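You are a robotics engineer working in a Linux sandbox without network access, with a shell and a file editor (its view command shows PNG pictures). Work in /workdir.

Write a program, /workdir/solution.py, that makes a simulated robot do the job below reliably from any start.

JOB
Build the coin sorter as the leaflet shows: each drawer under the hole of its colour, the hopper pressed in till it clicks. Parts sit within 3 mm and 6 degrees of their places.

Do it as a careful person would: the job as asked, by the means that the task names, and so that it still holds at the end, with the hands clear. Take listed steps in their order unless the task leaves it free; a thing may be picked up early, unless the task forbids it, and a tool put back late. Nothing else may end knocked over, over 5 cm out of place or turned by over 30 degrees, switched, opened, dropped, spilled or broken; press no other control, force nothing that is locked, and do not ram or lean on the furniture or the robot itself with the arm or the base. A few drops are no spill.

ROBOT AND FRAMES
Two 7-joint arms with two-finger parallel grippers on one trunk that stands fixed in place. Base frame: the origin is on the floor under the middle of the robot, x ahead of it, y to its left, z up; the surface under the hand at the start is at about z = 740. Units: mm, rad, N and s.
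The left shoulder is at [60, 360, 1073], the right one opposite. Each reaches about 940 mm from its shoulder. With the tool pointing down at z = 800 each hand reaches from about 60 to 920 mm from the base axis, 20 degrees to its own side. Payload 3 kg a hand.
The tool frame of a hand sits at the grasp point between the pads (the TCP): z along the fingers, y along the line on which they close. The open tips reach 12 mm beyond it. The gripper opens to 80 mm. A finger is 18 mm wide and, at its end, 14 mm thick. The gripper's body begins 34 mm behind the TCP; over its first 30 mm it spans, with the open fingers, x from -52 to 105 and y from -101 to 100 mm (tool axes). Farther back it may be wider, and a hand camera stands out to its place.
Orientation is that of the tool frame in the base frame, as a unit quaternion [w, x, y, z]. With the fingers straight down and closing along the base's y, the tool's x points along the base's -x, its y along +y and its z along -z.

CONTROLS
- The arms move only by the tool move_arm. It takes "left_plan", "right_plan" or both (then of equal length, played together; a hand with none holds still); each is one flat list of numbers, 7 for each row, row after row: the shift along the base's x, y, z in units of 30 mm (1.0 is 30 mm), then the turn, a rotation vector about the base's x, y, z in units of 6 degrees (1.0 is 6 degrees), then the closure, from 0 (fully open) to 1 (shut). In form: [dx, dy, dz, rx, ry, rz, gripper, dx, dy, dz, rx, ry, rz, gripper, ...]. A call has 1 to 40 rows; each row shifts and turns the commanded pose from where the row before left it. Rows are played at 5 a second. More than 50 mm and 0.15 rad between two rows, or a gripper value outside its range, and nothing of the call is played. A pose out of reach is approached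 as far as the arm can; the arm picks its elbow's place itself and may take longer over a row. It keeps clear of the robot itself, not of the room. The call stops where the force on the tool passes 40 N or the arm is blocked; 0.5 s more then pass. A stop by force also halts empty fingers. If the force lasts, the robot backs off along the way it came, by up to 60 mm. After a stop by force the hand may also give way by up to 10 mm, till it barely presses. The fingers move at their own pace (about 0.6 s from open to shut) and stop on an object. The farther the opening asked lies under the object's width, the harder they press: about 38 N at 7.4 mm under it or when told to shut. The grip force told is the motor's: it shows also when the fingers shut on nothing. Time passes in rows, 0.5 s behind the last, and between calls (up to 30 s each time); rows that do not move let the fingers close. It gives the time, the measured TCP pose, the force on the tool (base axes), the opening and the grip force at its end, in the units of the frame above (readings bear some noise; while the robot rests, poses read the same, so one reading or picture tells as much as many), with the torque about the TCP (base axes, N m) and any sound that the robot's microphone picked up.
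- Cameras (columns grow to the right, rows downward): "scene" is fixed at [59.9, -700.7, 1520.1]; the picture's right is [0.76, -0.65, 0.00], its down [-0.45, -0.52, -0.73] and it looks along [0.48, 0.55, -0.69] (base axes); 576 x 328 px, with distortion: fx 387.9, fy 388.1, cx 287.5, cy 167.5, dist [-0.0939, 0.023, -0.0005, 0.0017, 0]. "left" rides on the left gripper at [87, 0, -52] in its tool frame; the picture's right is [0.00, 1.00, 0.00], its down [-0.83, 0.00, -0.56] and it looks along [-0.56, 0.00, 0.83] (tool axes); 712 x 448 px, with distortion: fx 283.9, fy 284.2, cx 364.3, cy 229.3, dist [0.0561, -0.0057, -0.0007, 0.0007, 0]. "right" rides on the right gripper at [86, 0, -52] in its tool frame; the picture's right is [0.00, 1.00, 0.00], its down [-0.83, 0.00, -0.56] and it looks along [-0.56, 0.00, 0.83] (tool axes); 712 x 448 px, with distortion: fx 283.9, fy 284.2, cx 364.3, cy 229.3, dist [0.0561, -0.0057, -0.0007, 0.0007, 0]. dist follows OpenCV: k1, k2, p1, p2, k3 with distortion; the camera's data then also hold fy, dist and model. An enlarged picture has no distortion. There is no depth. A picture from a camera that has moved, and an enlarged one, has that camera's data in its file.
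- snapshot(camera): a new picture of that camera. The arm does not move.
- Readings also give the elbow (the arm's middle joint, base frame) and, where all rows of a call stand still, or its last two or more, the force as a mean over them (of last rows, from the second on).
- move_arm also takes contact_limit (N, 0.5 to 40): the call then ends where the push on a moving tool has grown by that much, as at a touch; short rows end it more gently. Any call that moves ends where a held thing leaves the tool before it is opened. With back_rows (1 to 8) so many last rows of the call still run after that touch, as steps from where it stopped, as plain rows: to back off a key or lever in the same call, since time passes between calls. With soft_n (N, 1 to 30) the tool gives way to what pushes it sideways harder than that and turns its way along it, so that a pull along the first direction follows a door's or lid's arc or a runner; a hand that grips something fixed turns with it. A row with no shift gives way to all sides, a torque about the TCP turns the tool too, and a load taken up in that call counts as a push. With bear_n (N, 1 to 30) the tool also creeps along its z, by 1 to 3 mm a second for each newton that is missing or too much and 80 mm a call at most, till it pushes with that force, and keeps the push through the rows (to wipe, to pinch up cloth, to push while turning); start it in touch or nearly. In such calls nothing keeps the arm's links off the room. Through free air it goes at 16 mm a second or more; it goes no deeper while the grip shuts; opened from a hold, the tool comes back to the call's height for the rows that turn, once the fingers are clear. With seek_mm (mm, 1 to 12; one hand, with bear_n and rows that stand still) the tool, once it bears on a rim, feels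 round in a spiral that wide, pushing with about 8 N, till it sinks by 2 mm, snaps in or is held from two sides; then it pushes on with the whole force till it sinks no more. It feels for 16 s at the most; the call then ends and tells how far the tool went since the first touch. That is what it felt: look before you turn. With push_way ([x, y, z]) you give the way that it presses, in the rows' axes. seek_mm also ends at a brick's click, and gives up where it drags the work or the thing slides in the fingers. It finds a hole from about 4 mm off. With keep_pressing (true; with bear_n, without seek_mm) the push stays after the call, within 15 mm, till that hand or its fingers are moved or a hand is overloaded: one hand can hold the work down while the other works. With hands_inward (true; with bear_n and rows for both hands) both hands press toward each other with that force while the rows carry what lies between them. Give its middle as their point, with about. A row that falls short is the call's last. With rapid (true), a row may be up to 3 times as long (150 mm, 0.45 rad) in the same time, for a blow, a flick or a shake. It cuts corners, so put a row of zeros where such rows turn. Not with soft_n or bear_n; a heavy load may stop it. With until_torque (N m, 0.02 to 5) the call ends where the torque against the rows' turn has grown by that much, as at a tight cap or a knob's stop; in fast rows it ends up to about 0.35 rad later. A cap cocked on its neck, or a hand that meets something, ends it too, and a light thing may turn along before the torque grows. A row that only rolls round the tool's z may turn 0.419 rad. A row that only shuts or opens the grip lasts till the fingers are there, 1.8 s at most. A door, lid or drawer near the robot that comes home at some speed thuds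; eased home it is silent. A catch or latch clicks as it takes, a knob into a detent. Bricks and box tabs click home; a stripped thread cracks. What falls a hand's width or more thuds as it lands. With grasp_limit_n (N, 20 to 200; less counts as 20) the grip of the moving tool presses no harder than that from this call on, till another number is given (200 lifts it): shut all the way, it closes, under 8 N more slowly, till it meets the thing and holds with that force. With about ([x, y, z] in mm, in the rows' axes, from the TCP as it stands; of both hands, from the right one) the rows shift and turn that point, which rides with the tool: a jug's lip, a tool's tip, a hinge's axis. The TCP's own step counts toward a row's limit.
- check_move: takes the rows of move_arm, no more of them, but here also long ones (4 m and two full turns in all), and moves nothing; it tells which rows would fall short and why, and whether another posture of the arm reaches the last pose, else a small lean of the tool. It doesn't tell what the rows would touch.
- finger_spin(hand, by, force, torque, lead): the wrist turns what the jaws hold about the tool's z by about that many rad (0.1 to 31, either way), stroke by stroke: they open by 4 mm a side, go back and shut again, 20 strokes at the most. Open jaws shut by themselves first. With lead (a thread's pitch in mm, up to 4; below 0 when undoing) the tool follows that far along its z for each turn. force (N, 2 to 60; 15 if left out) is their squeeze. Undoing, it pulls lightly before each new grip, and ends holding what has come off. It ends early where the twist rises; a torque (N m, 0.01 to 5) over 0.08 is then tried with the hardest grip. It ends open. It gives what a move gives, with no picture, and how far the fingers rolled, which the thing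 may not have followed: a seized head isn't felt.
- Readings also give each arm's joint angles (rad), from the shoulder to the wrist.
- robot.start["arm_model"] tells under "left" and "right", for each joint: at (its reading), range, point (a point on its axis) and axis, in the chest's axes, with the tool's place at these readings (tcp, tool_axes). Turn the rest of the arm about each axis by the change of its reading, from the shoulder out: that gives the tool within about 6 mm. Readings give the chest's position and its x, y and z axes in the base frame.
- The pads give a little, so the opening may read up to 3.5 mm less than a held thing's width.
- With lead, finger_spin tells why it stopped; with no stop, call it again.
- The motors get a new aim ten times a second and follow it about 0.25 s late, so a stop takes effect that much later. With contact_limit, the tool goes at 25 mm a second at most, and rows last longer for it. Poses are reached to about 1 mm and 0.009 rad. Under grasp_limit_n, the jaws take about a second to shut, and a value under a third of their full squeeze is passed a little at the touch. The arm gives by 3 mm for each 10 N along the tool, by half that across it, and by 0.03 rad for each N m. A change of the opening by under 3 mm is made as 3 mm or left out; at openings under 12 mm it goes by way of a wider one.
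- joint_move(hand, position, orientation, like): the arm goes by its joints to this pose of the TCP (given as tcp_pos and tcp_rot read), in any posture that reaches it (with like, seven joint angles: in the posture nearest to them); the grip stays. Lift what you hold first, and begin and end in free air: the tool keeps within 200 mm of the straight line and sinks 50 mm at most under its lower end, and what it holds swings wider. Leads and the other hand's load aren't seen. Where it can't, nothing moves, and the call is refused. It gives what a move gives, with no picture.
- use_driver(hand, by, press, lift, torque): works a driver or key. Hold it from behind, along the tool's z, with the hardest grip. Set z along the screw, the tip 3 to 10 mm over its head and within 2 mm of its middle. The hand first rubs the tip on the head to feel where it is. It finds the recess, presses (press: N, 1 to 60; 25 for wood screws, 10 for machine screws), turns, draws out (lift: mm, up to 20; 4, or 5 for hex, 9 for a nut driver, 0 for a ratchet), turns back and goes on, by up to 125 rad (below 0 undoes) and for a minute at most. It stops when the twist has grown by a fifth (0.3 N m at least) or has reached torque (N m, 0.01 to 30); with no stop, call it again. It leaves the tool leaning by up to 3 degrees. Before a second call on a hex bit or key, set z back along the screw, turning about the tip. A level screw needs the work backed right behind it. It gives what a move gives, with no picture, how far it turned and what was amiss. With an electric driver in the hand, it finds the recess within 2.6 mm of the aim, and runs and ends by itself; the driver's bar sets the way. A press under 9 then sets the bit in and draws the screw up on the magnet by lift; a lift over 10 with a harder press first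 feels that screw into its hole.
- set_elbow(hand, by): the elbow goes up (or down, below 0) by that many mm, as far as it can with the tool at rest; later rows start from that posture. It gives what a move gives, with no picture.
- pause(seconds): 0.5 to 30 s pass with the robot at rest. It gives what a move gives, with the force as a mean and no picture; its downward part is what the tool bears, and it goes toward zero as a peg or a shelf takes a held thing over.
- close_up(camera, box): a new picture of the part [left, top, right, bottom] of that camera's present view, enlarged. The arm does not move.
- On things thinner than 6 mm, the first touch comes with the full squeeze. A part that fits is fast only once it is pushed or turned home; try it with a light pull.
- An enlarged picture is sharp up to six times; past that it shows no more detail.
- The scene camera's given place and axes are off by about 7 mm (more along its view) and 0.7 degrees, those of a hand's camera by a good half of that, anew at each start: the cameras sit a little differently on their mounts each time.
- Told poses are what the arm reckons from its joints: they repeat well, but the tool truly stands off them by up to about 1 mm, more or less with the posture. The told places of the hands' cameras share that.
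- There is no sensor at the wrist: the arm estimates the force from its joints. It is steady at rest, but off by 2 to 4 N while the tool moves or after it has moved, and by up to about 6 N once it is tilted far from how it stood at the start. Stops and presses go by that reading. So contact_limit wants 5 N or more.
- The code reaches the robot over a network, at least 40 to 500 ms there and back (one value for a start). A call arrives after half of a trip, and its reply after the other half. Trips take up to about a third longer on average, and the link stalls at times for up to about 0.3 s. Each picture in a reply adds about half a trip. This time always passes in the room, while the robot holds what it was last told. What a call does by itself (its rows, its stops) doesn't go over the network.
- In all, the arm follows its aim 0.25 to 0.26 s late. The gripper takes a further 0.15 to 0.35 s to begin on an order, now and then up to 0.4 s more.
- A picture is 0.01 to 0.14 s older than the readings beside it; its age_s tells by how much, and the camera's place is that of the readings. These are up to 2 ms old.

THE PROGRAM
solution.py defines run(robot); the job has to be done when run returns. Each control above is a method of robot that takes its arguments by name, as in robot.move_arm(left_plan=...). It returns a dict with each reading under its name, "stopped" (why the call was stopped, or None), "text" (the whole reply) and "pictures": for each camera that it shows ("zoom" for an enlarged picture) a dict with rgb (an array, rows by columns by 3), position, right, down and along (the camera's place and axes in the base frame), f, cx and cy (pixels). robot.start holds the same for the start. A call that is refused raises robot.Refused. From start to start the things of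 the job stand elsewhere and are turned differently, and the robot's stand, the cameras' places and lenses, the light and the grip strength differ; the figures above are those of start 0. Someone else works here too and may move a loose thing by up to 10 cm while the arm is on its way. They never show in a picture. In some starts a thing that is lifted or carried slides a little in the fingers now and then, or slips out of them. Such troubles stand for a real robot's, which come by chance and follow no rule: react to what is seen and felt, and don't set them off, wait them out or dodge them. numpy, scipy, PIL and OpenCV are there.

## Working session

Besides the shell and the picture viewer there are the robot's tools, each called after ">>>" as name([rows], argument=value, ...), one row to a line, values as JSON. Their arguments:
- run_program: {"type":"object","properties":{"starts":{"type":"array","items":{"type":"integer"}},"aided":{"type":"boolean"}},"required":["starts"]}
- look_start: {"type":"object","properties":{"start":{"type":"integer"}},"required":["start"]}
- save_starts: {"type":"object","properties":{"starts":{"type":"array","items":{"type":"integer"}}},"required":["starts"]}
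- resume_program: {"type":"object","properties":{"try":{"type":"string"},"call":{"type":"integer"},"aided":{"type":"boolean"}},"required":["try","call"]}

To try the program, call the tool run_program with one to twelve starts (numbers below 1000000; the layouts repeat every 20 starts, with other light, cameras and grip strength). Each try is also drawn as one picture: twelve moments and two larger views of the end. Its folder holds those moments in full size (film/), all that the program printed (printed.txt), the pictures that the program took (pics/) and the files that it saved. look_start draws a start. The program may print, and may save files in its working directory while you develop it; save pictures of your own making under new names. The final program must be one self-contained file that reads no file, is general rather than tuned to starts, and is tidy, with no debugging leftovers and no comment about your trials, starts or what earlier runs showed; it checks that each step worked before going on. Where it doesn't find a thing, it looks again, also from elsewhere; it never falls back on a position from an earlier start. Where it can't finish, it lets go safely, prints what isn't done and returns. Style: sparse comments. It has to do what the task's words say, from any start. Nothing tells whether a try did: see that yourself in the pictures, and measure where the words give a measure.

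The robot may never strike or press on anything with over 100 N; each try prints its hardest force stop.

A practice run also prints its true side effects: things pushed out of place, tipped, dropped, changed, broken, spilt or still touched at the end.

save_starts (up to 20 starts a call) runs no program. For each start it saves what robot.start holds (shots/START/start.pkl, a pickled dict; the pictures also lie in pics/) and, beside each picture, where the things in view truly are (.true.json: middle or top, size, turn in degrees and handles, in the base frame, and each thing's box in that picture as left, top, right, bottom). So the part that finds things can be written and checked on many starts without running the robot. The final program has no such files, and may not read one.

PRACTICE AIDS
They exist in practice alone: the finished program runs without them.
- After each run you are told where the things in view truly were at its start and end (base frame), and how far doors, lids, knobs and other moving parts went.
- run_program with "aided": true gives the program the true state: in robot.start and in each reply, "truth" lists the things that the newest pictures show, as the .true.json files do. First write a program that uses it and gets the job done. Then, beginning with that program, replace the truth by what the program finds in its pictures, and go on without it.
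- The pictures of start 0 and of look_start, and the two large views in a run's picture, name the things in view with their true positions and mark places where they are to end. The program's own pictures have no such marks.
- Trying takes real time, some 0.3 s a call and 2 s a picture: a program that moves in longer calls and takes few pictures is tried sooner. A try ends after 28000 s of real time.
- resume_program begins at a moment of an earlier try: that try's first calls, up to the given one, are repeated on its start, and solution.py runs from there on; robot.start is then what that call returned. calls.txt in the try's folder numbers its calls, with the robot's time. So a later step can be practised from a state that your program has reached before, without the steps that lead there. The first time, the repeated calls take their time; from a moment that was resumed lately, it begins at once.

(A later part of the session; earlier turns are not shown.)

```bash
cd /workdir && ls -la . src dev runs && cat src/10_geom.py src/20_kit.py src/30_vision.py
```

```text
.:
total 10832
drwxr-xr-x  8 agent agent    4096 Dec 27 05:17 .
drwxr-xr-x 22 root  root     4096 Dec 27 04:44 ..
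-rw-r--r--  1 agent agent     293 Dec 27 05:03 K.pkl
-rw-r--r--  1 agent agent     823 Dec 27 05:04 K2.pkl
-rw-r--r--  1 agent agent     857 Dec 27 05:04 K3.pkl
-rw-r--r--  1 agent agent     857 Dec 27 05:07 K4.pkl
-rw-r--r--  1 agent agent    1108 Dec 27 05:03 cal1.py
-rw-r--r--  1 agent agent    1963 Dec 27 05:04 cal2.py
-rw-r--r--  1 agent agent     642 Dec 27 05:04 cal3.py
-rw-r--r--  1 agent agent     437 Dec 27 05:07 cal4.py
drwxr-xr-x  2 agent agent    4096 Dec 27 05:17 dev
-rw-r--r--  1 agent agent     798 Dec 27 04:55 gview.py
-rw-r--r--  1 agent agent    2254 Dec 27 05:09 kin.py
-rw-r--r--  1 agent agent 1298551 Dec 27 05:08 m.png
-rw-r--r--  1 agent agent 1915345 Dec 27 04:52 m2.png
-rw-r--r--  1 agent agent 2228515 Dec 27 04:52 m3.png
-rw-r--r--  1 agent agent 5514464 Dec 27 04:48 m_scene.png
-rw-r--r--  1 agent agent     411 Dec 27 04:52 mont.py
-rw-r--r--  1 agent agent    3635 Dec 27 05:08 parts.py
drwxr-xr-x  2 agent agent    4096 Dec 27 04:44 pics
drwxr-xr-x  8 agent agent    4096 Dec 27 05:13 runs
drwxr-xr-x 22 agent agent    4096 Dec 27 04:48 shots
-rw-r--r--  1 agent agent   29557 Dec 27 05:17 solution.py
drwxr-xr-x  2 agent agent    4096 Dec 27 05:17 src
drwxr-xr-x  3 agent agent    4096 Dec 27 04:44 start0
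-rw-r--r--  1 agent agent     398 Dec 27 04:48 tab.py
-rw-r--r--  1 agent agent    1787 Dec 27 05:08 tri.py

dev:
total 24
drwxr-xr-x 2 agent agent 4096 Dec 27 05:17 .
drwxr-xr-x 8 agent agent 4096 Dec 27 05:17 ..
-rw-r--r-- 1 agent agent 2338 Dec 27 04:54 base.py
-rw-r--r-- 1 agent agent 1052 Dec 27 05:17 collect.py
-rw-r--r-- 1 agent agent 6525 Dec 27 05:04 off.py

runs:
total 32
drwxr-xr-x 8 agent agent 4096 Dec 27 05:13 .
drwxr-xr-x 8 agent agent 4096 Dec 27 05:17 ..
drwxr-xr-x 4 agent agent 4096 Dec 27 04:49 002_start0
drwxr-xr-x 4 agent agent 4096 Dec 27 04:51 003_start0
drwxr-xr-x 4 agent agent 4096 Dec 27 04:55 004_start2
drwxr-xr-x 4 agent agent 4096 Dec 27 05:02 005_start2
drwxr-xr-x 4 agent agent 4096 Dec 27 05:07 006_start2
drwxr-xr-x 4 agent agent 4096 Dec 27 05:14 007_start2

src:
total 44
drwxr-xr-x 2 agent agent 4096 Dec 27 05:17 .
drwxr-xr-x 8 agent agent 4096 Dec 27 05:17 ..
-rw-r--r-- 1 agent agent 3401 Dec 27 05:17 10_geom.py
-rw-r--r-- 1 agent agent 3091 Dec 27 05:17 20_kit.py
-rw-r--r-- 1 agent agent 8843 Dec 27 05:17 30_vision.py
-rw-r--r-- 1 agent agent 7641 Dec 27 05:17 40_arm.py
-rw-r--r-- 1 agent agent 5529 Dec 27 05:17 50_cell.py
"""Build the coin sorter: dividers, ramp, pane, drawers, lid, hopper.

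Lengths are mm, angles degrees, poses 4x4 matrices. The case frame has its origin on
the middle of the case's floor, x toward the back wall and y toward the green bay.
"""
import itertools

import cv2
import numpy as np
from scipy.optimize import least_squares
from scipy.spatial.transform import Rotation


class Trouble(Exception):
    """A step did not work out."""


# ---------------------------------------------------------------- geometry

def at(x=0.0, y=0.0, z=0.0):
    T = np.eye(4)
    T[:3, 3] = x, y, z
    return T


def twist(move, turn):
    T = at(*move)
    T[:3, :3] = Rotation.from_rotvec(turn, degrees=True).as_matrix()
    return T


def rx(a):
    return twist((0, 0, 0), (a, 0, 0))


def ry(a):
    return twist((0, 0, 0), (0, a, 0))


def rz(a):
    return twist((0, 0, 0), (0, 0, a))


inv, norm = np.linalg.inv, np.linalg.norm
DOWN = ry(180)


def put(T, points):
    return np.asarray(points, float) @ T[:3, :3].T + T[:3, 3]


def delta(A, B):
    """Shift and turn, in base axes, that take pose A to pose B."""
    return B[:3, 3] - A[:3, 3], Rotation.from_matrix(B[:3, :3] @ A[:3, :3].T).as_rotvec(degrees=True)


def near(A, B, mm, degrees):
    move, turn = delta(A, B)
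    return norm(move) <= mm and norm(turn) <= degrees


def nudged(T, move, turn, about=None):
    about = T[:3, 3] if about is None else about
    return twist(about + move, turn) @ at(*-about) @ T


def line(A, B, step=8.0):
    move, turn = delta(A, B)
    n = int(max(norm(move) / step, norm(turn) / 5)) + 1
    return [nudged(A, move * t, turn * t) for t in np.linspace(0, 1, n + 1)]


def box(xs, ys, zs):
    """A box is the matrix that maps the cube from -1 to 1 onto it."""
    spans = np.array([xs, ys, zs], float)
    return at(*spans.mean(1)) @ np.diag([*np.ptp(spans, axis=1) / 2, 1])


CUBE = np.array(list(itertools.product((-1, 1), repeat=3)), float)
NOTHING = np.zeros((0, 4, 4))


def corners(boxes):
    return np.vstack([put(b, CUBE) for b in boxes])


def clearance(A, B, enough=60.0):
    """Least gap between two sets of boxes, by separating axes."""
    d = B[None, :, :3, 3] - A[:, None, :3, 3]
    size_a, size_b = norm(A[:, :3, :3], axis=(1, 2)), norm(B[:, :3, :3], axis=(1, 2))
    i, j = np.nonzero(norm(d, axis=2) - size_a[:, None] - size_b < enough)
    if not len(i):
        return enough
    a, b = A[i, :3, :3].swapaxes(1, 2), B[j, :3, :3].swapaxes(1, 2)
    axes = np.concatenate([a, b, np.cross(a[:, :, None], b[:, None]).reshape(-1, 9, 3), d[i, j, None]], 1)
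    axes /= norm(axes, axis=2, keepdims=True) + 1e-9
    reach = np.abs(axes @ np.concatenate([a, b], 1).swapaxes(1, 2)).sum(2)
    gaps = np.abs(axes @ d[i, j, :, None])[..., 0] - reach
    return min(enough, np.where(norm(axes, axis=2) > 0.5, gaps, -1e3).max(1).min())


def in_sight(points, eye, boxes, skin=0.15):
    """Which points the eye sees past the boxes, these shrunk by skin."""
    if not len(boxes):
        return np.ones(len(points), bool)
    W = inv(boxes)
    half = (1 - skin / norm(boxes[:, :3, :3], axis=1))[:, None]
    start = points @ W[:, :3, :3].swapaxes(1, 2) + W[:, None, :3, 3]
    ray = (W[:, :3, :3] @ eye + W[:, :3, 3])[:, None] - start + 1e-12
    a, b = (-half - start) / ray, (half - start) / ray
    return ~(np.minimum(a, b).max(2).clip(0) < np.maximum(a, b).min(2).clip(None, 1)).any(0)


# ---------------------------------------------------------------- the kit

class Shape:
    """Solid boxes, and points with directions along the edges that a camera can see."""

    def __init__(self):
        self.boxes, self.points, self.ways = NOTHING, np.zeros((0, 3)), np.zeros((0, 3))

    def solid(self, xs, ys, zs):
        self.boxes = np.vstack([self.boxes, [box(xs, ys, zs)]])

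    def edges(self, *path, step=3.0):
        for a, b in itertools.pairwise(np.array(path, float)):
            n = max(2, round(norm(b - a) / step))
            t = np.linspace(0, 1, n + 2)[1:-1, None]
            self.points = np.vstack([self.points, a + t * (b - a)])
            self.ways = np.vstack([self.ways, [(b - a) / norm(b - a)] * n])

    def outline(self, polygon, z, step=3.0):
        self.edges(*[(x, y, z) for x, y in [*polygon, polygon[0]]], step=step)

    def prism(self, polygon, zs, step=3.0):
        for z in zs:
            self.outline(polygon, z, step)
        for x, y in polygon:
            self.edges((x, y, zs[0]), (x, y, zs[1]), step=step)

    def ring(self, x, y, z, radius, aspect=1.0, n=28):
        a = np.arange(n) * 2 * np.pi / n
        ways = np.c_[-np.sin(a), aspect * np.cos(a), 0 * a]
        self.points = np.vstack([self.points, radius * np.c_[np.cos(a), aspect * np.sin(a), 0 * a] + (x, y, z)])
        self.ways = np.vstack([self.ways, ways / norm(ways, axis=1)[:, None]])


def rectangle(xs, ys):
    return [(xs[0], ys[0]), (xs[1], ys[0]), (xs[1], ys[1]), (xs[0], ys[1])]


MAT, RIM = -10.2, 107.7
BAYS = {"green": 59.33, "yellow": 0.0, "red": -59.33}
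DOTS_X, SLOT_X, SLOT_Y = -35.95, 12.85, 29.65


def case_shape():
    s = Shape()
    s.solid((-45, 44.8), (-92.7, 92.7), (MAT, 0))
    s.solid((38.8, 44.8), (-92.7, 92.7), (0, RIM))
    s.edges((-22, 92.7, 0), (-45, 92.7, 0), (-45, -92.7, 0), (-22, -92.7, 0), step=4)
    s.edges((-22, 86.8, 0), (38.8, 86.8, 0), (38.8, -86.8, 0), (-22, -86.8, 0), step=6)
    s.outline([(-22, 92.7), (44.8, 92.7), (44.8, -92.7), (-22, -92.7),
               (-22, -86.8), (38.8, -86.8), (38.8, 86.8), (-22, 86.8)], RIM, step=5)
    for side in (1, -1):
        s.solid((-22, 44.8), (side * 86.8, side * 92.7), (0, RIM))
        s.solid((-21.2, -18.1), (side * 81.9, side * 86.8), (30, RIM))
        s.solid((-14.1, -10.9), (side * 81.9, side * 86.8), (30, RIM))
        s.edges((-22, side * 86.8, 28), (-22, side * 86.8, 0), (-22, side * 92.7, 0),
                (-22, side * 92.7, RIM), step=5)
        s.outline(rectangle((-2.28, 27.95), (side * SLOT_Y - 2.13, side * SLOT_Y + 2.13)), 0)
    for y in BAYS.values():
        s.ring(DOTS_X, y, 0, 5.89, 1.5, 20)
    return s


CASE = case_shape()
HOLDERS = {"tall divider": (46.2, 164.6), "short divider": (-38.7, 164.6), "pane": (65.8, -262.0)}
BOARD = np.array(
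    [box((-214, 96), (-380, 380), (MAT - 7, MAT)), box((-330, 500), (-800, 800), (MAT - 200, MAT - 7))]
    + [at(*HOLDERS[n]) @ box((-7.3, 7.3), (-30.7, 30.7), (MAT, 8.5)) for n in ("tall divider", "short divider")]
    + [at(*HOLDERS["pane"]) @ box((-6.8, 6.8), (-90.8, 90.8), (MAT, 5.8))])


# ---------------------------------------------------------------- seeing

class View:
    """An undistorted picture with the pose of its camera."""

    def __init__(self, picture, mount=np.eye(4), hands=NOTHING):
        self.rgb = picture["rgb"].astype(np.float32)
        self.f, self.centre = picture["f"], np.array([picture["cx"], picture["cy"]])
        self.size = np.array(self.rgb.shape[1::-1])
        self.told = at(*picture["position"])
        axes = np.array([picture["right"], picture["down"], picture["along"]]).T
        self.told[:3, :3] = Rotation.from_matrix(axes).as_matrix()
        self.hands = hands
        self.remount(mount)

    def remount(self, mount):
        self.pose = self.told @ mount
        self.eye, self.axes = self.pose[:3, 3], self.pose[:3, :3]

    def project(self, points):
        p = (points - self.eye) @ self.axes
        depth = np.maximum(p[..., 2], 1.0)
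        return self.centre + self.f * p[..., :2] / depth[..., None], depth

    def on_level(self, pixel, z):
        ray = self.axes @ np.append((pixel - self.centre) / self.f, 1)
        return self.eye + ray * (z - self.eye[2]) / ray[2]

    def inside(self, pixels, border=4):
        return ((pixels > border) & (pixels < self.size - border)).all(-1)

    def sample(self, image, pixels):
        pixels = pixels.astype(np.float32)
        return cv2.remap(image, pixels[..., 0], pixels[..., 1], cv2.INTER_LINEAR, borderMode=cv2.BORDER_REPLICATE)

    def visible_edges(self, shape, T, others):
        """Indices and image normals of the shape's edge points that this view shows."""
        points = put(T, shape.points)
        pixels, depth = self.project(points)
        way = self.project(points + shape.ways @ T[:3, :3].T)[0] - pixels
        length = norm(way, axis=1)
        i = np.nonzero(self.inside(pixels) & (length > 0.25 * self.f / depth))[0]
        i = i[in_sight(points[i], self.eye, np.vstack([T @ shape.boxes, others]))]
        i = i[in_sight(points[i], self.eye, self.hands, skin=-1.0)]
        return i, way[i, ::-1] * (-1, 1) / length[i, None]

    def edge_candidates(self, pixels, normals, reach):
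        """Offsets and strengths of the three best edges across each point."""
        step = max(0.5, reach / 14)
        image = cv2.GaussianBlur(self.rgb, (0, 0), max(0.8, step))
        offsets = np.arange(-np.ceil(reach / step) - 2, np.ceil(reach / step) + 3) * step
        grid = pixels[:, None] + offsets[:, None] * normals[:, None]
        along = normals[:, None, ::-1] * (-1, 1)
        profile = np.mean([self.sample(image, grid + k * along) for k in (-3, -1.5, 0, 1.5, 3)], 0)
        slope = norm(profile[:, 2:] - profile[:, :-2], axis=2)
        a, b, c = slope[:, :-2], slope[:, 1:-1], slope[:, 2:]
        peaks = np.where((b >= a) & (b > c), b, 0)
        places = offsets[2:-2] + step * (0.5 * (a - c) / np.minimum(a - 2 * b + c, -1e-6)).clip(-1, 1)
        best = np.argsort(-peaks, axis=1)[:, :3]
        return np.take_along_axis(places, best, 1), np.take_along_axis(peaks, best, 1)


def fit(shape, T, views, others=NOTHING, reach=3.0, slack=(20, 20, 20, 20, 20, 20), axes=np.eye(4), contrast=10.0):
    """Pull a shape onto the edges in the views; slack (in axes) says how far it may go.

    Returns the pose and the share of its visible edge points that lie on an edge.
    """
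    start, pivot = T, shape.points.mean(0)
    stiff = np.kron(np.eye(2), axes[:3, :3].T) / np.array(slack, float)[:, None]
    stiff = stiff.T @ stiff
    reaches = [reach * 0.55 ** k for k in range(8) if reach * 0.55 ** k > 0.7] + [0.6, 0.6]
    for mm in reaches:
        found = []
        for view in views:
            i, normals = view.visible_edges(shape, T, others)
            if len(i):
                pixels, depth = view.project(put(T, shape.points[i]))
                scale = view.f / np.median(depth)
                span = max(2.0, mm * scale)
                offsets, strength = view.edge_candidates(pixels, normals, span)
                trust = (strength / contrast - 0.15).clip(0, 1) * (1 + strength / contrast) ** 0.15
                found.append((view, i, normals, (pixels * normals).sum(1)[:, None] + offsets, trust, span, scale))
        if sum(len(f[1]) for f in found) < 12:
            return start, 0.0
        for soften in (1.0, 0.7, 0.5, 0.35, 0.25):
            middle = put(T, pivot)
            moved = np.r_[middle - put(start, pivot), delta(start, T)[1]]
            H, g, hits = stiff.copy(), stiff @ moved, []
            for view, i, normals, places, trust, span, scale in found:
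                points = put(T, shape.points[i])
                pixels, depth = view.project(points)
                errors = (pixels * normals).sum(1)[:, None] - places
                weights = trust / (1 + (errors / max(0.8, soften * span)) ** 2) ** 2
                pick = np.arange(len(i)), weights.argmax(1)
                pull = np.c_[view.f * normals, -((pixels - view.centre) * normals).sum(1)] @ view.axes.T
                pull /= depth[:, None]
                J = np.c_[pull, np.radians(np.cross(points - middle, pull))]
                w = weights[pick] / (0.5 + (0.3 * scale) ** 2)
                H, g = H + J.T @ (J * w[:, None]), g + J.T @ (w * errors[pick])
                hits.append((trust * (np.abs(errors) < max(0.9, 0.35 * scale))).max(1).clip(0, 0.5) * 2)
            step = -np.linalg.solve(H, g)
            T = nudged(T, step[:3], step[3:], middle)
    return T, np.concatenate(hits).mean()


def best_guesses(shape, guesses, view, others=NOTHING, blur=1.0, count=3, contrast=10.0):
    """The few distinct poses among many whose edges lie best on those of the view."""
    i, normals = view.visible_edges(shape, guesses[len(guesses) // 2], others)
    if len(i) < 12:
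        return [guesses[len(guesses) // 2]]
    keep = slice(None, None, len(i) // 160 + 1)
    points, normals = shape.points[i[keep]], normals[keep]
    scale = view.f / view.project(guesses[0][:3, 3])[1]
    image = cv2.GaussianBlur(view.rgb, (0, 0), 1.0)
    gx, gy = cv2.Sobel(image, -1, 1, 0) / 8, cv2.Sobel(image, -1, 0, 1) / 8
    bins = np.round(np.arctan2(normals[:, 1], normals[:, 0]) * 12 / np.pi).astype(int) % 12
    pixels = view.project(points @ guesses[:, :3, :3].swapaxes(1, 2) + guesses[:, None, :3, 3])[0]
    pixels = pixels.round().astype(int).clip(0, view.size - 1)
    score = np.zeros(len(guesses))
    for k in set(bins):
        c, s = np.cos(k * np.pi / 12), np.sin(k * np.pi / 12)
        edge = ((norm(gx * c + gy * s, axis=2) - norm(gy * c - gx * s, axis=2)) / contrast).clip(0, 1)
        edge = cv2.GaussianBlur(edge.astype(np.float32), (0, 0), max(0.8, 0.6 * blur * scale))
        score += edge[pixels[:, bins == k, 1], pixels[:, bins == k, 0]].sum(1)
    chosen = []
    for k in np.argsort(-score)[:300]:
        if len(chosen) < count and not any(near(guesses[k], T, 2.5 * blur, 3 * blur) for T in chosen):
            chosen.append(guesses[k])
    return chosen


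def spread(T, axes, **ranges):
    """Poses around T: a grid of (limit, step) along x, y, z and about a, b, c of a frame."""
    grids = [np.arange(-ranges[k][0], ranges[k][0] + 1e-6, ranges[k][1]) if k in ranges else [0.0] for k in "xyzabc"]
    grid = np.array(list(itertools.product(*grids)))
    moves = np.tile(np.eye(4), (len(grid), 1, 1))
    moves[:, :3, 3] = grid[:, :3]
    moves[:, :3, :3] = Rotation.from_rotvec(grid[:, 3:], degrees=True).as_matrix()
    return axes @ moves @ inv(axes) @ T


def search(shape, guesses, views, others=NOTHING, blur=1.0, contrast=10.0, **options):
    starts = best_guesses(shape, guesses, views[0], others, blur, contrast=contrast)
    return max((fit(shape, T, views, others, 2 * blur, contrast=contrast, **options) for T in starts),
               key=lambda result: result[1])


def tints(rgb):
    """Masks of the kit's colours."""
    h, s, v = cv2.split(cv2.cvtColor(cv2.GaussianBlur(rgb, (0, 0), 0.7) / 255, cv2.COLOR_RGB2HSV))
    return {"green": (h > 75) & (h < 135) & (s > 0.36),
            "yellow": (h > 36) & (h < 66) & (s > 0.6),
            "red": ((h < 12) | (h > 335)) & (s > 0.42)}


def find_dots(view, level):
    """A rough pose of the case from the three coloured dots on its apron."""
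    spots, masks = [], tints(view.rgb)
    for colour in BAYS:
        _, _, stats, centres = cv2.connectedComponentsWithStats(masks[colour].astype(np.uint8))
        places = [view.on_level(c, level) for c in centres[1:]]
        spots.append([p for p, area in zip(places, stats[1:, 4]) if 50 < area * (norm(p - view.eye) / view.f) ** 2 < 400])
    for green, yellow, red in itertools.product(*spots):
        row = green - red
        if abs(norm(row) - 2 * BAYS["green"]) < 9 and norm(green + red - 2 * yellow) < 8:
            yield at(*(green + red) / 2) @ rz(np.degrees(np.arctan2(-row[0], row[1]))) @ at(-DOTS_X)
```

```bash
cd /workdir && cat src/40_arm.py src/50_cell.py dev/collect.py
```

```text
# ---------------------------------------------------------------- the arms

LENS = at(87, 0, -52) @ ry(-34) @ rz(90)
HAND = np.array([box((-21, 21), (-102, 102), (-60, -34)), box((-31, 31), (-104, 104), (-105, -60)),
                 box((-52, -28), (-18, 18), (-84, -48)), box((-44, 44), (-92, 92), (-200, -112)),
                 at(95, 0, -68) @ ry(-34) @ box((-13, 13), (-14, 14), (-13, 13)),
                 at(56, 0, -84) @ ry(-25) @ box((-30, 30), (-5, 5), (-5, 5))])
FINGER = np.array([box((-9, 9), (0, 14), (-8, 12)), box((-10, 10), (3, 20), (-16, -8)),
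                   box((-11, 11), (8, 26), (-34, -16))])


def fingers(width):
    one = at(y=width / 2) @ FINGER
    return np.vstack([one, rz(180) @ one])


def hand_boxes(width):
    return np.vstack([fingers(width), HAND])


def aimed(target, distance, yaw, slant):
    """Tool pose whose camera looks at target, slant degrees off the vertical, toward yaw."""
    return at(*target) @ rz(yaw) @ ry(34 - slant) @ DOWN @ ry(-34) @ at(z=-distance) @ rz(90) @ inv(LENS)


class Arm:
    def __init__(self, robot, name):
        self.robot, self.name, self.side = robot, name, 1 if name == "left" else -1
        model = robot.start["arm_model"][name]
        chest = at(*robot.start["chest position"])
        chest[:3, :3] = np.array(robot.start["chest axes"]).T
        self.zero, self.limits = np.array(model["at"]), np.array(model["range"])
        self.pivots = put(chest, model["point"])
        self.spins = np.array(model["axis"]) @ chest[:3, :3].T
        self.spins /= norm(self.spins, axis=1)[:, None]
        self.tool = at(*model["tcp"])
        self.tool[:3, :3] = np.array(model["tool_axes"]).T
        self.tool = chest @ self.tool
        self.mount, self.held, self.hold = np.eye(4), None, None
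        self.read(robot.start)
        self.grip = float(np.clip(1 - self.width / 80, 0, 1))

    def read(self, reply):
        self.reply = reply
        self.pose = at(*reply[self.name + "_tcp_pos"])
        self.pose[:3, :3] = Rotation.from_quat(np.roll(reply[self.name + "_tcp_rot"], -1)).as_matrix()
        self.joints = np.array(reply[self.name + "_joint angles"])
        self.width = reply[self.name + "_grip_width"]
        self.force = np.array(reply[self.name + "_ft_force"])
        return reply["stopped"]

    def forward(self, q):
        """Tool poses, joint places and joint axes for rows of joint angles."""
        turns = Rotation.from_rotvec((self.spins * (q - self.zero)[..., None]).reshape(-1, 3))
        steps = np.tile(np.eye(4), (len(q), 7, 1, 1))
        steps[..., :3, :3] = turns.as_matrix().reshape(-1, 7, 3, 3)
        steps[..., :3, 3] = self.pivots - (steps[..., :3, :3] @ self.pivots[..., None])[..., 0]
        for k in range(1, 7):
            steps[:, k] = steps[:, k - 1] @ steps[:, k]
        places = (steps[..., :3, :3] @ self.pivots[..., None])[..., 0] + steps[..., :3, 3]
        return steps[:, 6] @ self.tool, places, (steps[..., :3, :3] @ self.spins[..., None])[..., 0]

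    def solve(self, T, q, rounds=50, comfort=1.0):
        """Joint angles for pose T from rows of first guesses, and the room left to their limits."""
        low, high = self.limits.T
        for k in range(rounds):
            poses, places, spins = self.forward(q)
            error = np.c_[(T[:3, 3] - poses[:, :3, 3]) / 300,
                          Rotation.from_matrix(T[:3, :3] @ poses[:, :3, :3].swapaxes(1, 2)).as_rotvec()]
            Jt = np.concatenate([np.cross(spins, poses[:, None, :3, 3] - places) / 300, spins], 2)
            J = Jt.swapaxes(1, 2)
            back = Jt @ inv(J @ Jt + 2e-4 * np.eye(6))
            wish = -0.5 * ((2 * q - low - high) / (high - low)) ** 7 - q * (0, 0, 0.08, 0, 0.01, 0, 0)
            wish = wish[..., None] * comfort * (k < rounds - 6)
            step = (back @ (error[..., None] - J @ wish) + wish)[..., 0]
            q = (q + step / np.maximum(1, np.abs(step).max(1, keepdims=True) / 0.4)).clip(low, high)
        return q, np.where(norm(error, axis=1) < 3e-3, np.minimum(q - low, high - q).min(1), -1)

    def postures(self, T, then=()):
        """Good postures for pose T from which the poses in then are reached as well."""
        seeds = [[0.4, 0.5, 0, 2.0, q5, 0.9, q7] for q5 in (-1.5, 0, 1.5) for q7 in (-3, -1.5, 0, 1.5)]
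        q, room = self.solve(T, np.array([self.joints, *seeds]))
        later = q
        for pose in then:
            later, left = self.solve(pose, later, 14, comfort=0)
            room = np.minimum(room, left)
        cost = 6 * (0.6 - room).clip(0) + np.abs(q[:, 2]) + 0.15 * np.abs(q - self.joints).max(1)
        good = []
        for k in np.argsort(cost):
            if room[k] > 0.12 and all(np.abs(q[k] - other).max() > 0.4 for _, other in good):
                good.append((cost[k], q[k]))
        return good

    def links(self, places):
        """Boxes round the forearm and the wrist."""
        boxes = []
        for a, b, radius in ((places[3], places[4], 60), (places[4], places[6], 52)):
            turn = Rotation.align_vectors([b - a], [(1, 0, 0)])[0].as_rotvec(degrees=True)
            boxes.append(twist(a, turn) @ box((0, norm(b - a) + 45), (-radius, radius), (-radius, radius)))
        return np.array(boxes)

    def bulk(self):
        """The hand and what it holds, in the tool frame."""
        boxes = hand_boxes(self.width)
        return boxes if self.held is None else np.vstack([boxes, self.hold @ self.held.boxes])

    def rows(self, move, turn, count, **options):
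        row = [float(v) for v in (*move / count / 30, *turn / count / 6, self.grip)]
        for first in range(0, count, 40):
            plan = {self.name + "_plan": row * min(40, count - first)}
            if self.read(self.robot.move_arm(**plan, **options)):
                return False
        return True

    def move(self, T, speed=150.0, **options):
        """Go straight to T; False if the move was stopped."""
        move, turn = delta(self.pose, T)
        return self.rows(move, turn, int(max(norm(move), 4 * norm(turn)) * 5 / speed) + 1, **options)

    def settle(self, T, mm=0.3, degrees=0.2):
        for _ in range(4):
            if near(self.pose, T, mm, degrees) or not self.move(T, 40):
                break

    def set_width(self, width):
        self.grip = float(np.clip(1 - width / 80, 0, 1))
        self.rows(np.zeros(3), np.zeros(3), 2)

    def jump(self, T, q):
        turn = np.roll(Rotation.from_matrix(T[:3, :3]).as_quat(), 1)
        return not self.read(self.robot.joint_move(
            hand=self.name, position=T[:3, 3].tolist(), orientation=turn.tolist(), like=q.tolist()))

    def rest(self, seconds=0.5):
        self.read(self.robot.pause(seconds=seconds))

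    def look(self, points=None):
        """A picture, enlarged on the given points."""
        self.rest()
        wide = self.robot.start["pictures"][self.name]
        size = np.array(wide["rgb"].shape[1::-1])
        low, high = np.zeros(2), size
        if points is not None:
            p = put(inv(self.pose @ LENS), points)
            p = p[:, :2] / np.maximum(p[:, 2:], 10)
            p *= 1 + wide["dist"][0] * (p ** 2).sum(1, keepdims=True).clip(0, 2)
            pixels = (p * wide["f"] + (wide["cx"], wide["cy"])).clip(0, size)
            span = size * np.clip(((np.ptp(pixels, axis=0) + 50) / size).max(), 0.2, 1)
            low = ((pixels.min(0) + pixels.max(0) - span) / 2).clip(0, size - span)
            high = low + span
        reply = self.robot.close_up(camera=self.name, box=[int(v) for v in (*low, *high)])
        return View(reply["pictures"]["zoom"], self.mount, self.pose @ fingers(self.width))


# ---------------------------------------------------------------- the work place

TABLE = 740.0


class Cell:
    """What is known of the place, and safe travel in it."""

    def __init__(self, robot):
        self.robot = robot
        self.left, self.right = Arm(robot, "left"), Arm(robot, "right")
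        self.case = None
        self.poses = {}

    def other(self, arm):
        return self.left if arm is self.right else self.right

    def things(self, *without):
        """Boxes of the case and of the parts that lie or sit somewhere."""
        parts = [T @ part.boxes for part, T in self.poses.items() if part not in without]
        return np.vstack([self.case @ CASE.boxes, *parts])

    def obstacles(self, *without):
        if self.case is None:
            return np.array([box((200, 1200), (-900, 900), (0, TABLE + 160))])
        leaflet = at(124, 0, MAT - 7) @ ry(24) @ box((0, 80), (-360, 360), (0, 295))
        return np.vstack([self.things(*without), self.case @ BOARD, [self.case @ leaflet]])

    def is_clear(self, bulk, poses, margin, obstacles):
        return all(clearance(T @ bulk, obstacles, margin + 1) > margin for T in poses)

    def swing_is_clear(self, arm, q0, q1, obstacles, margin):
        poses, places, _ = arm.forward(np.linspace(q0, q1, int(np.abs(q1 - q0).max() / 0.08) + 2))
        bulk = arm.bulk()
        return all(clearance(np.vstack([T @ bulk, arm.links(p)]), obstacles, margin + 1) > margin
                   for T, p in zip(poses, places))

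    def travel(self, arm, T, then=()):
        """Bring the tool to T through free air, in a posture that also reaches the poses in then."""
        idle = self.other(arm)
        obstacles = np.vstack([self.obstacles(), idle.pose @ idle.bulk()])
        options = arm.postures(T, then)
        for (up, down), (_, q) in itertools.product(LIFTS, options[:3]):
            start, end = at(z=up) @ arm.pose, at(z=down) @ T
            (q0,), (room0,) = arm.solve(start, arm.joints[None], 14, comfort=0)
            (q1,), (room1,) = arm.solve(end, q[None], 14, comfort=0)
            if min(room0, room1) < 0.03 or not self.swing_is_clear(arm, q0, q1, obstacles, 22):
                continue
            if down and not self.is_clear(arm.bulk(), line(end, T, 15), 1.5, obstacles):
                continue
            try:
                if (not up or arm.move(start)) and arm.jump(end, q1) and (not down or arm.move(T)):
                    return
            except self.robot.Refused:
                continue
            raise Trouble(f"the {arm.name} arm was stopped on its way: {arm.reply['stopped']}")
        raise Trouble(f"the {arm.name} arm has no clear way")

    def park(self, arm):
        T = at(380, 470 * arm.side, TABLE + 400) @ DOWN
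        if not near(arm.pose, T, 30, 20):
            self.travel(arm, T)

    def view_from(self, arm, target, distance, directions, points=None):
        """A picture from the first of the (yaw, slant) directions that the arm can take up."""
        for yaw, slant in directions:
            try:
                self.travel(arm, aimed(target, distance, yaw, slant))
            except Trouble:
                continue
            return arm.look(points)
        raise Trouble(f"the {arm.name} camera cannot get a view")

    def find_case(self, arm):
        level = TABLE + 7 - MAT
        for x, y in ((620, -60), (480, -150), (760, -100), (600, 150), (600, -300)):
            view = self.view_from(arm, (x, y, level), 420, [(0, 16), (0, 30)])
            for T in find_dots(view, level):
                T, score = search(CASE, spread(T, T, x=(6, 2), y=(6, 2), c=(3, 1.5)), [view], blur=2.0)
                if score > 0.55:
                    self.case = T
                    return
        raise Trouble("the case is not in sight")

    def calibrate(self, arm):
        """Find how the hand's camera sits on its mount, and the case, from several views."""
        seen = []
        for distance, yaw, slant, side in ((340, 0, 14, 60), (250, 0, 44, 0), (300, -70, 22, -40),
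                                           (260, 180, 0, 0), (330, -130, 0, 30), (300, 50, 30, 0)):
            try:
                view = self.view_from(arm, put(self.case, (0, side * arm.side, 45)), distance,
                                      [(yaw * arm.side, slant)], corners(self.case @ CASE.boxes))
            except Trouble:
                continue
            across = at(*self.case[:3, 3]) @ twist((0, 0, 0), delta(np.eye(4), view.pose)[1])
            T, score = search(CASE, spread(self.case, across, x=(14, 2), y=(14, 2), z=(10, 5)), [view], blur=2.0)
            if score > 0.55:
                seen.append((view.told, inv(view.pose) @ T))
                arm.mount, self.case = solve_mount(seen, self.case)
        if len(seen) < 4:
            raise Trouble(f"the {arm.name} camera could not be calibrated")


LIFTS = sorted(itertools.product((0, 60, 130, 210), repeat=2), key=sum)


def solve_mount(seen, case):
    """The camera's offset and the level case pose that agree best with all sightings."""
    def unpack(v):
        return twist(v[:3], v[3:6]), at(*v[6:9]) @ rz(v[9])

    def misfit(v):
        mount, T = unpack(v)
        errors = [np.r_[delta(T, told @ mount @ sighting)] / np.repeat((0.4, 0.12), 3) for told, sighting in seen]
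        return np.r_[np.ravel(errors), v[:3] / 4, v[3:6] / 0.5]

    first = np.r_[np.zeros(6), case[:3, 3], delta(np.eye(4), case)[1][2]]
    return unpack(least_squares(misfit, first, loss="soft_l1", f_scale=2).x)


import pickle
np.set_printoptions(suppress=True, linewidth=170, precision=2)
def run(robot):
    c = Cell(robot)
    shots = []
    orig = Arm.look
    def look(self, points=None):
        v = orig(self, points); shots.append((self.name, v)); return v
    Arm.look = look
    for arm in (c.right, c.left):
        c.park(c.other(arm))
        if c.case is None:
            c.find_case(arm); print('found', c.case[:3, 3])
        c.calibrate(arm)
        print(arm.name, np.r_[delta(np.eye(4), arm.mount)], np.r_[delta(np.eye(4), c.case)], arm.reply['time'])
        for y in ((-250, -60) if arm is c.right else (250,)):
            c.view_from(arm, put(c.case, (-100, y, 0)), 330, [(0, 8), (0, 20)])
    pickle.dump(dict(case=c.case, mount={a.name: a.mount for a in (c.left, c.right)}, truth=robot.start.get('truth'),
        shots=[(n, dict(rgb=v.rgb.astype(np.uint8), f=v.f, cx=v.centre[0], cy=v.centre[1], position=v.told[:3, 3], right=v.told[:3, 0], down=v.told[:3, 1], along=v.told[:3, 2]), v.hands) for n, v in shots]), open('shots.pkl', 'wb'))
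```

>>> run_program(starts=[2], aided=true)

```text
start 2: the program ran to its end; ended at 85 s after 50 calls; force stops 0; side effects: none; picture: runs/008_start2/film.png
truly, at the start (base frame, mm): tall divider middle [693.0, 116.0, 792.0], turned -90.0 degrees; short divider middle [608.0, 116.0, 784.0], turned -90.0 degrees; coin ramp middle [567.0, 277.0, 754.0], turned -61.0 degrees; front pane middle [713.0, -311.0, 786.0], turned -90.0 degrees; yellow coin drawer middle [484.0, 31.0, 761.0], turned -90.0 degrees; red coin drawer middle [485.0, -49.0, 761.0], turned -90.0 degrees; green coin drawer middle [444.0, -176.0, 761.0], turned 58.0 degrees; sorter lid middle [604.0, -311.0, 782.0], turned -90.0 degrees; coin hopper middle [464.0, -275.0, 762.0], turned -5.0 degrees; sorter case middle [647.0, -49.0, 806.0], turned -90.0 degrees; sorter kit board middle [588.0, -49.0, 753.0], turned -90.0 degrees
truly, at the end (base frame, mm): tall divider middle [693.0, 116.0, 792.0], turned -90.0 degrees; short divider middle [608.0, 116.0, 784.0], turned -90.0 degrees; coin ramp middle [567.0, 277.0, 754.0], turned -61.0 degrees; front pane middle [713.0, -311.0, 786.0], turned -90.0 degrees; yellow coin drawer middle [484.0, 31.0, 761.0], turned -90.0 degrees; red coin drawer middle [485.0, -49.0, 761.0], turned -90.0 degrees; green coin drawer middle [444.0, -176.0, 761.0], turned 58.0 degrees; sorter lid middle [604.0, -311.0, 782.0], turned -90.0 degrees; coin hopper middle [464.0, -275.0, 762.0], turned -5.0 degrees; sorter case middle [647.0, -49.0, 806.0], turned -90.0 degrees; sorter kit board middle [588.0, -49.0, 753.0], turned -90.0 degrees
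found [647.25 -53.77 755.81]
right [ 0.03 -0.41 -0.98 -0.03  0.76  0.2 ] [646.74 -48.03 758.09   0.     0.     0.12] 35.2
left [ 0.3  -3.46  3.33 -0.32  0.09 -0.26] [647.4  -49.2  759.44   0.     0.    -0.02] 79.5
```

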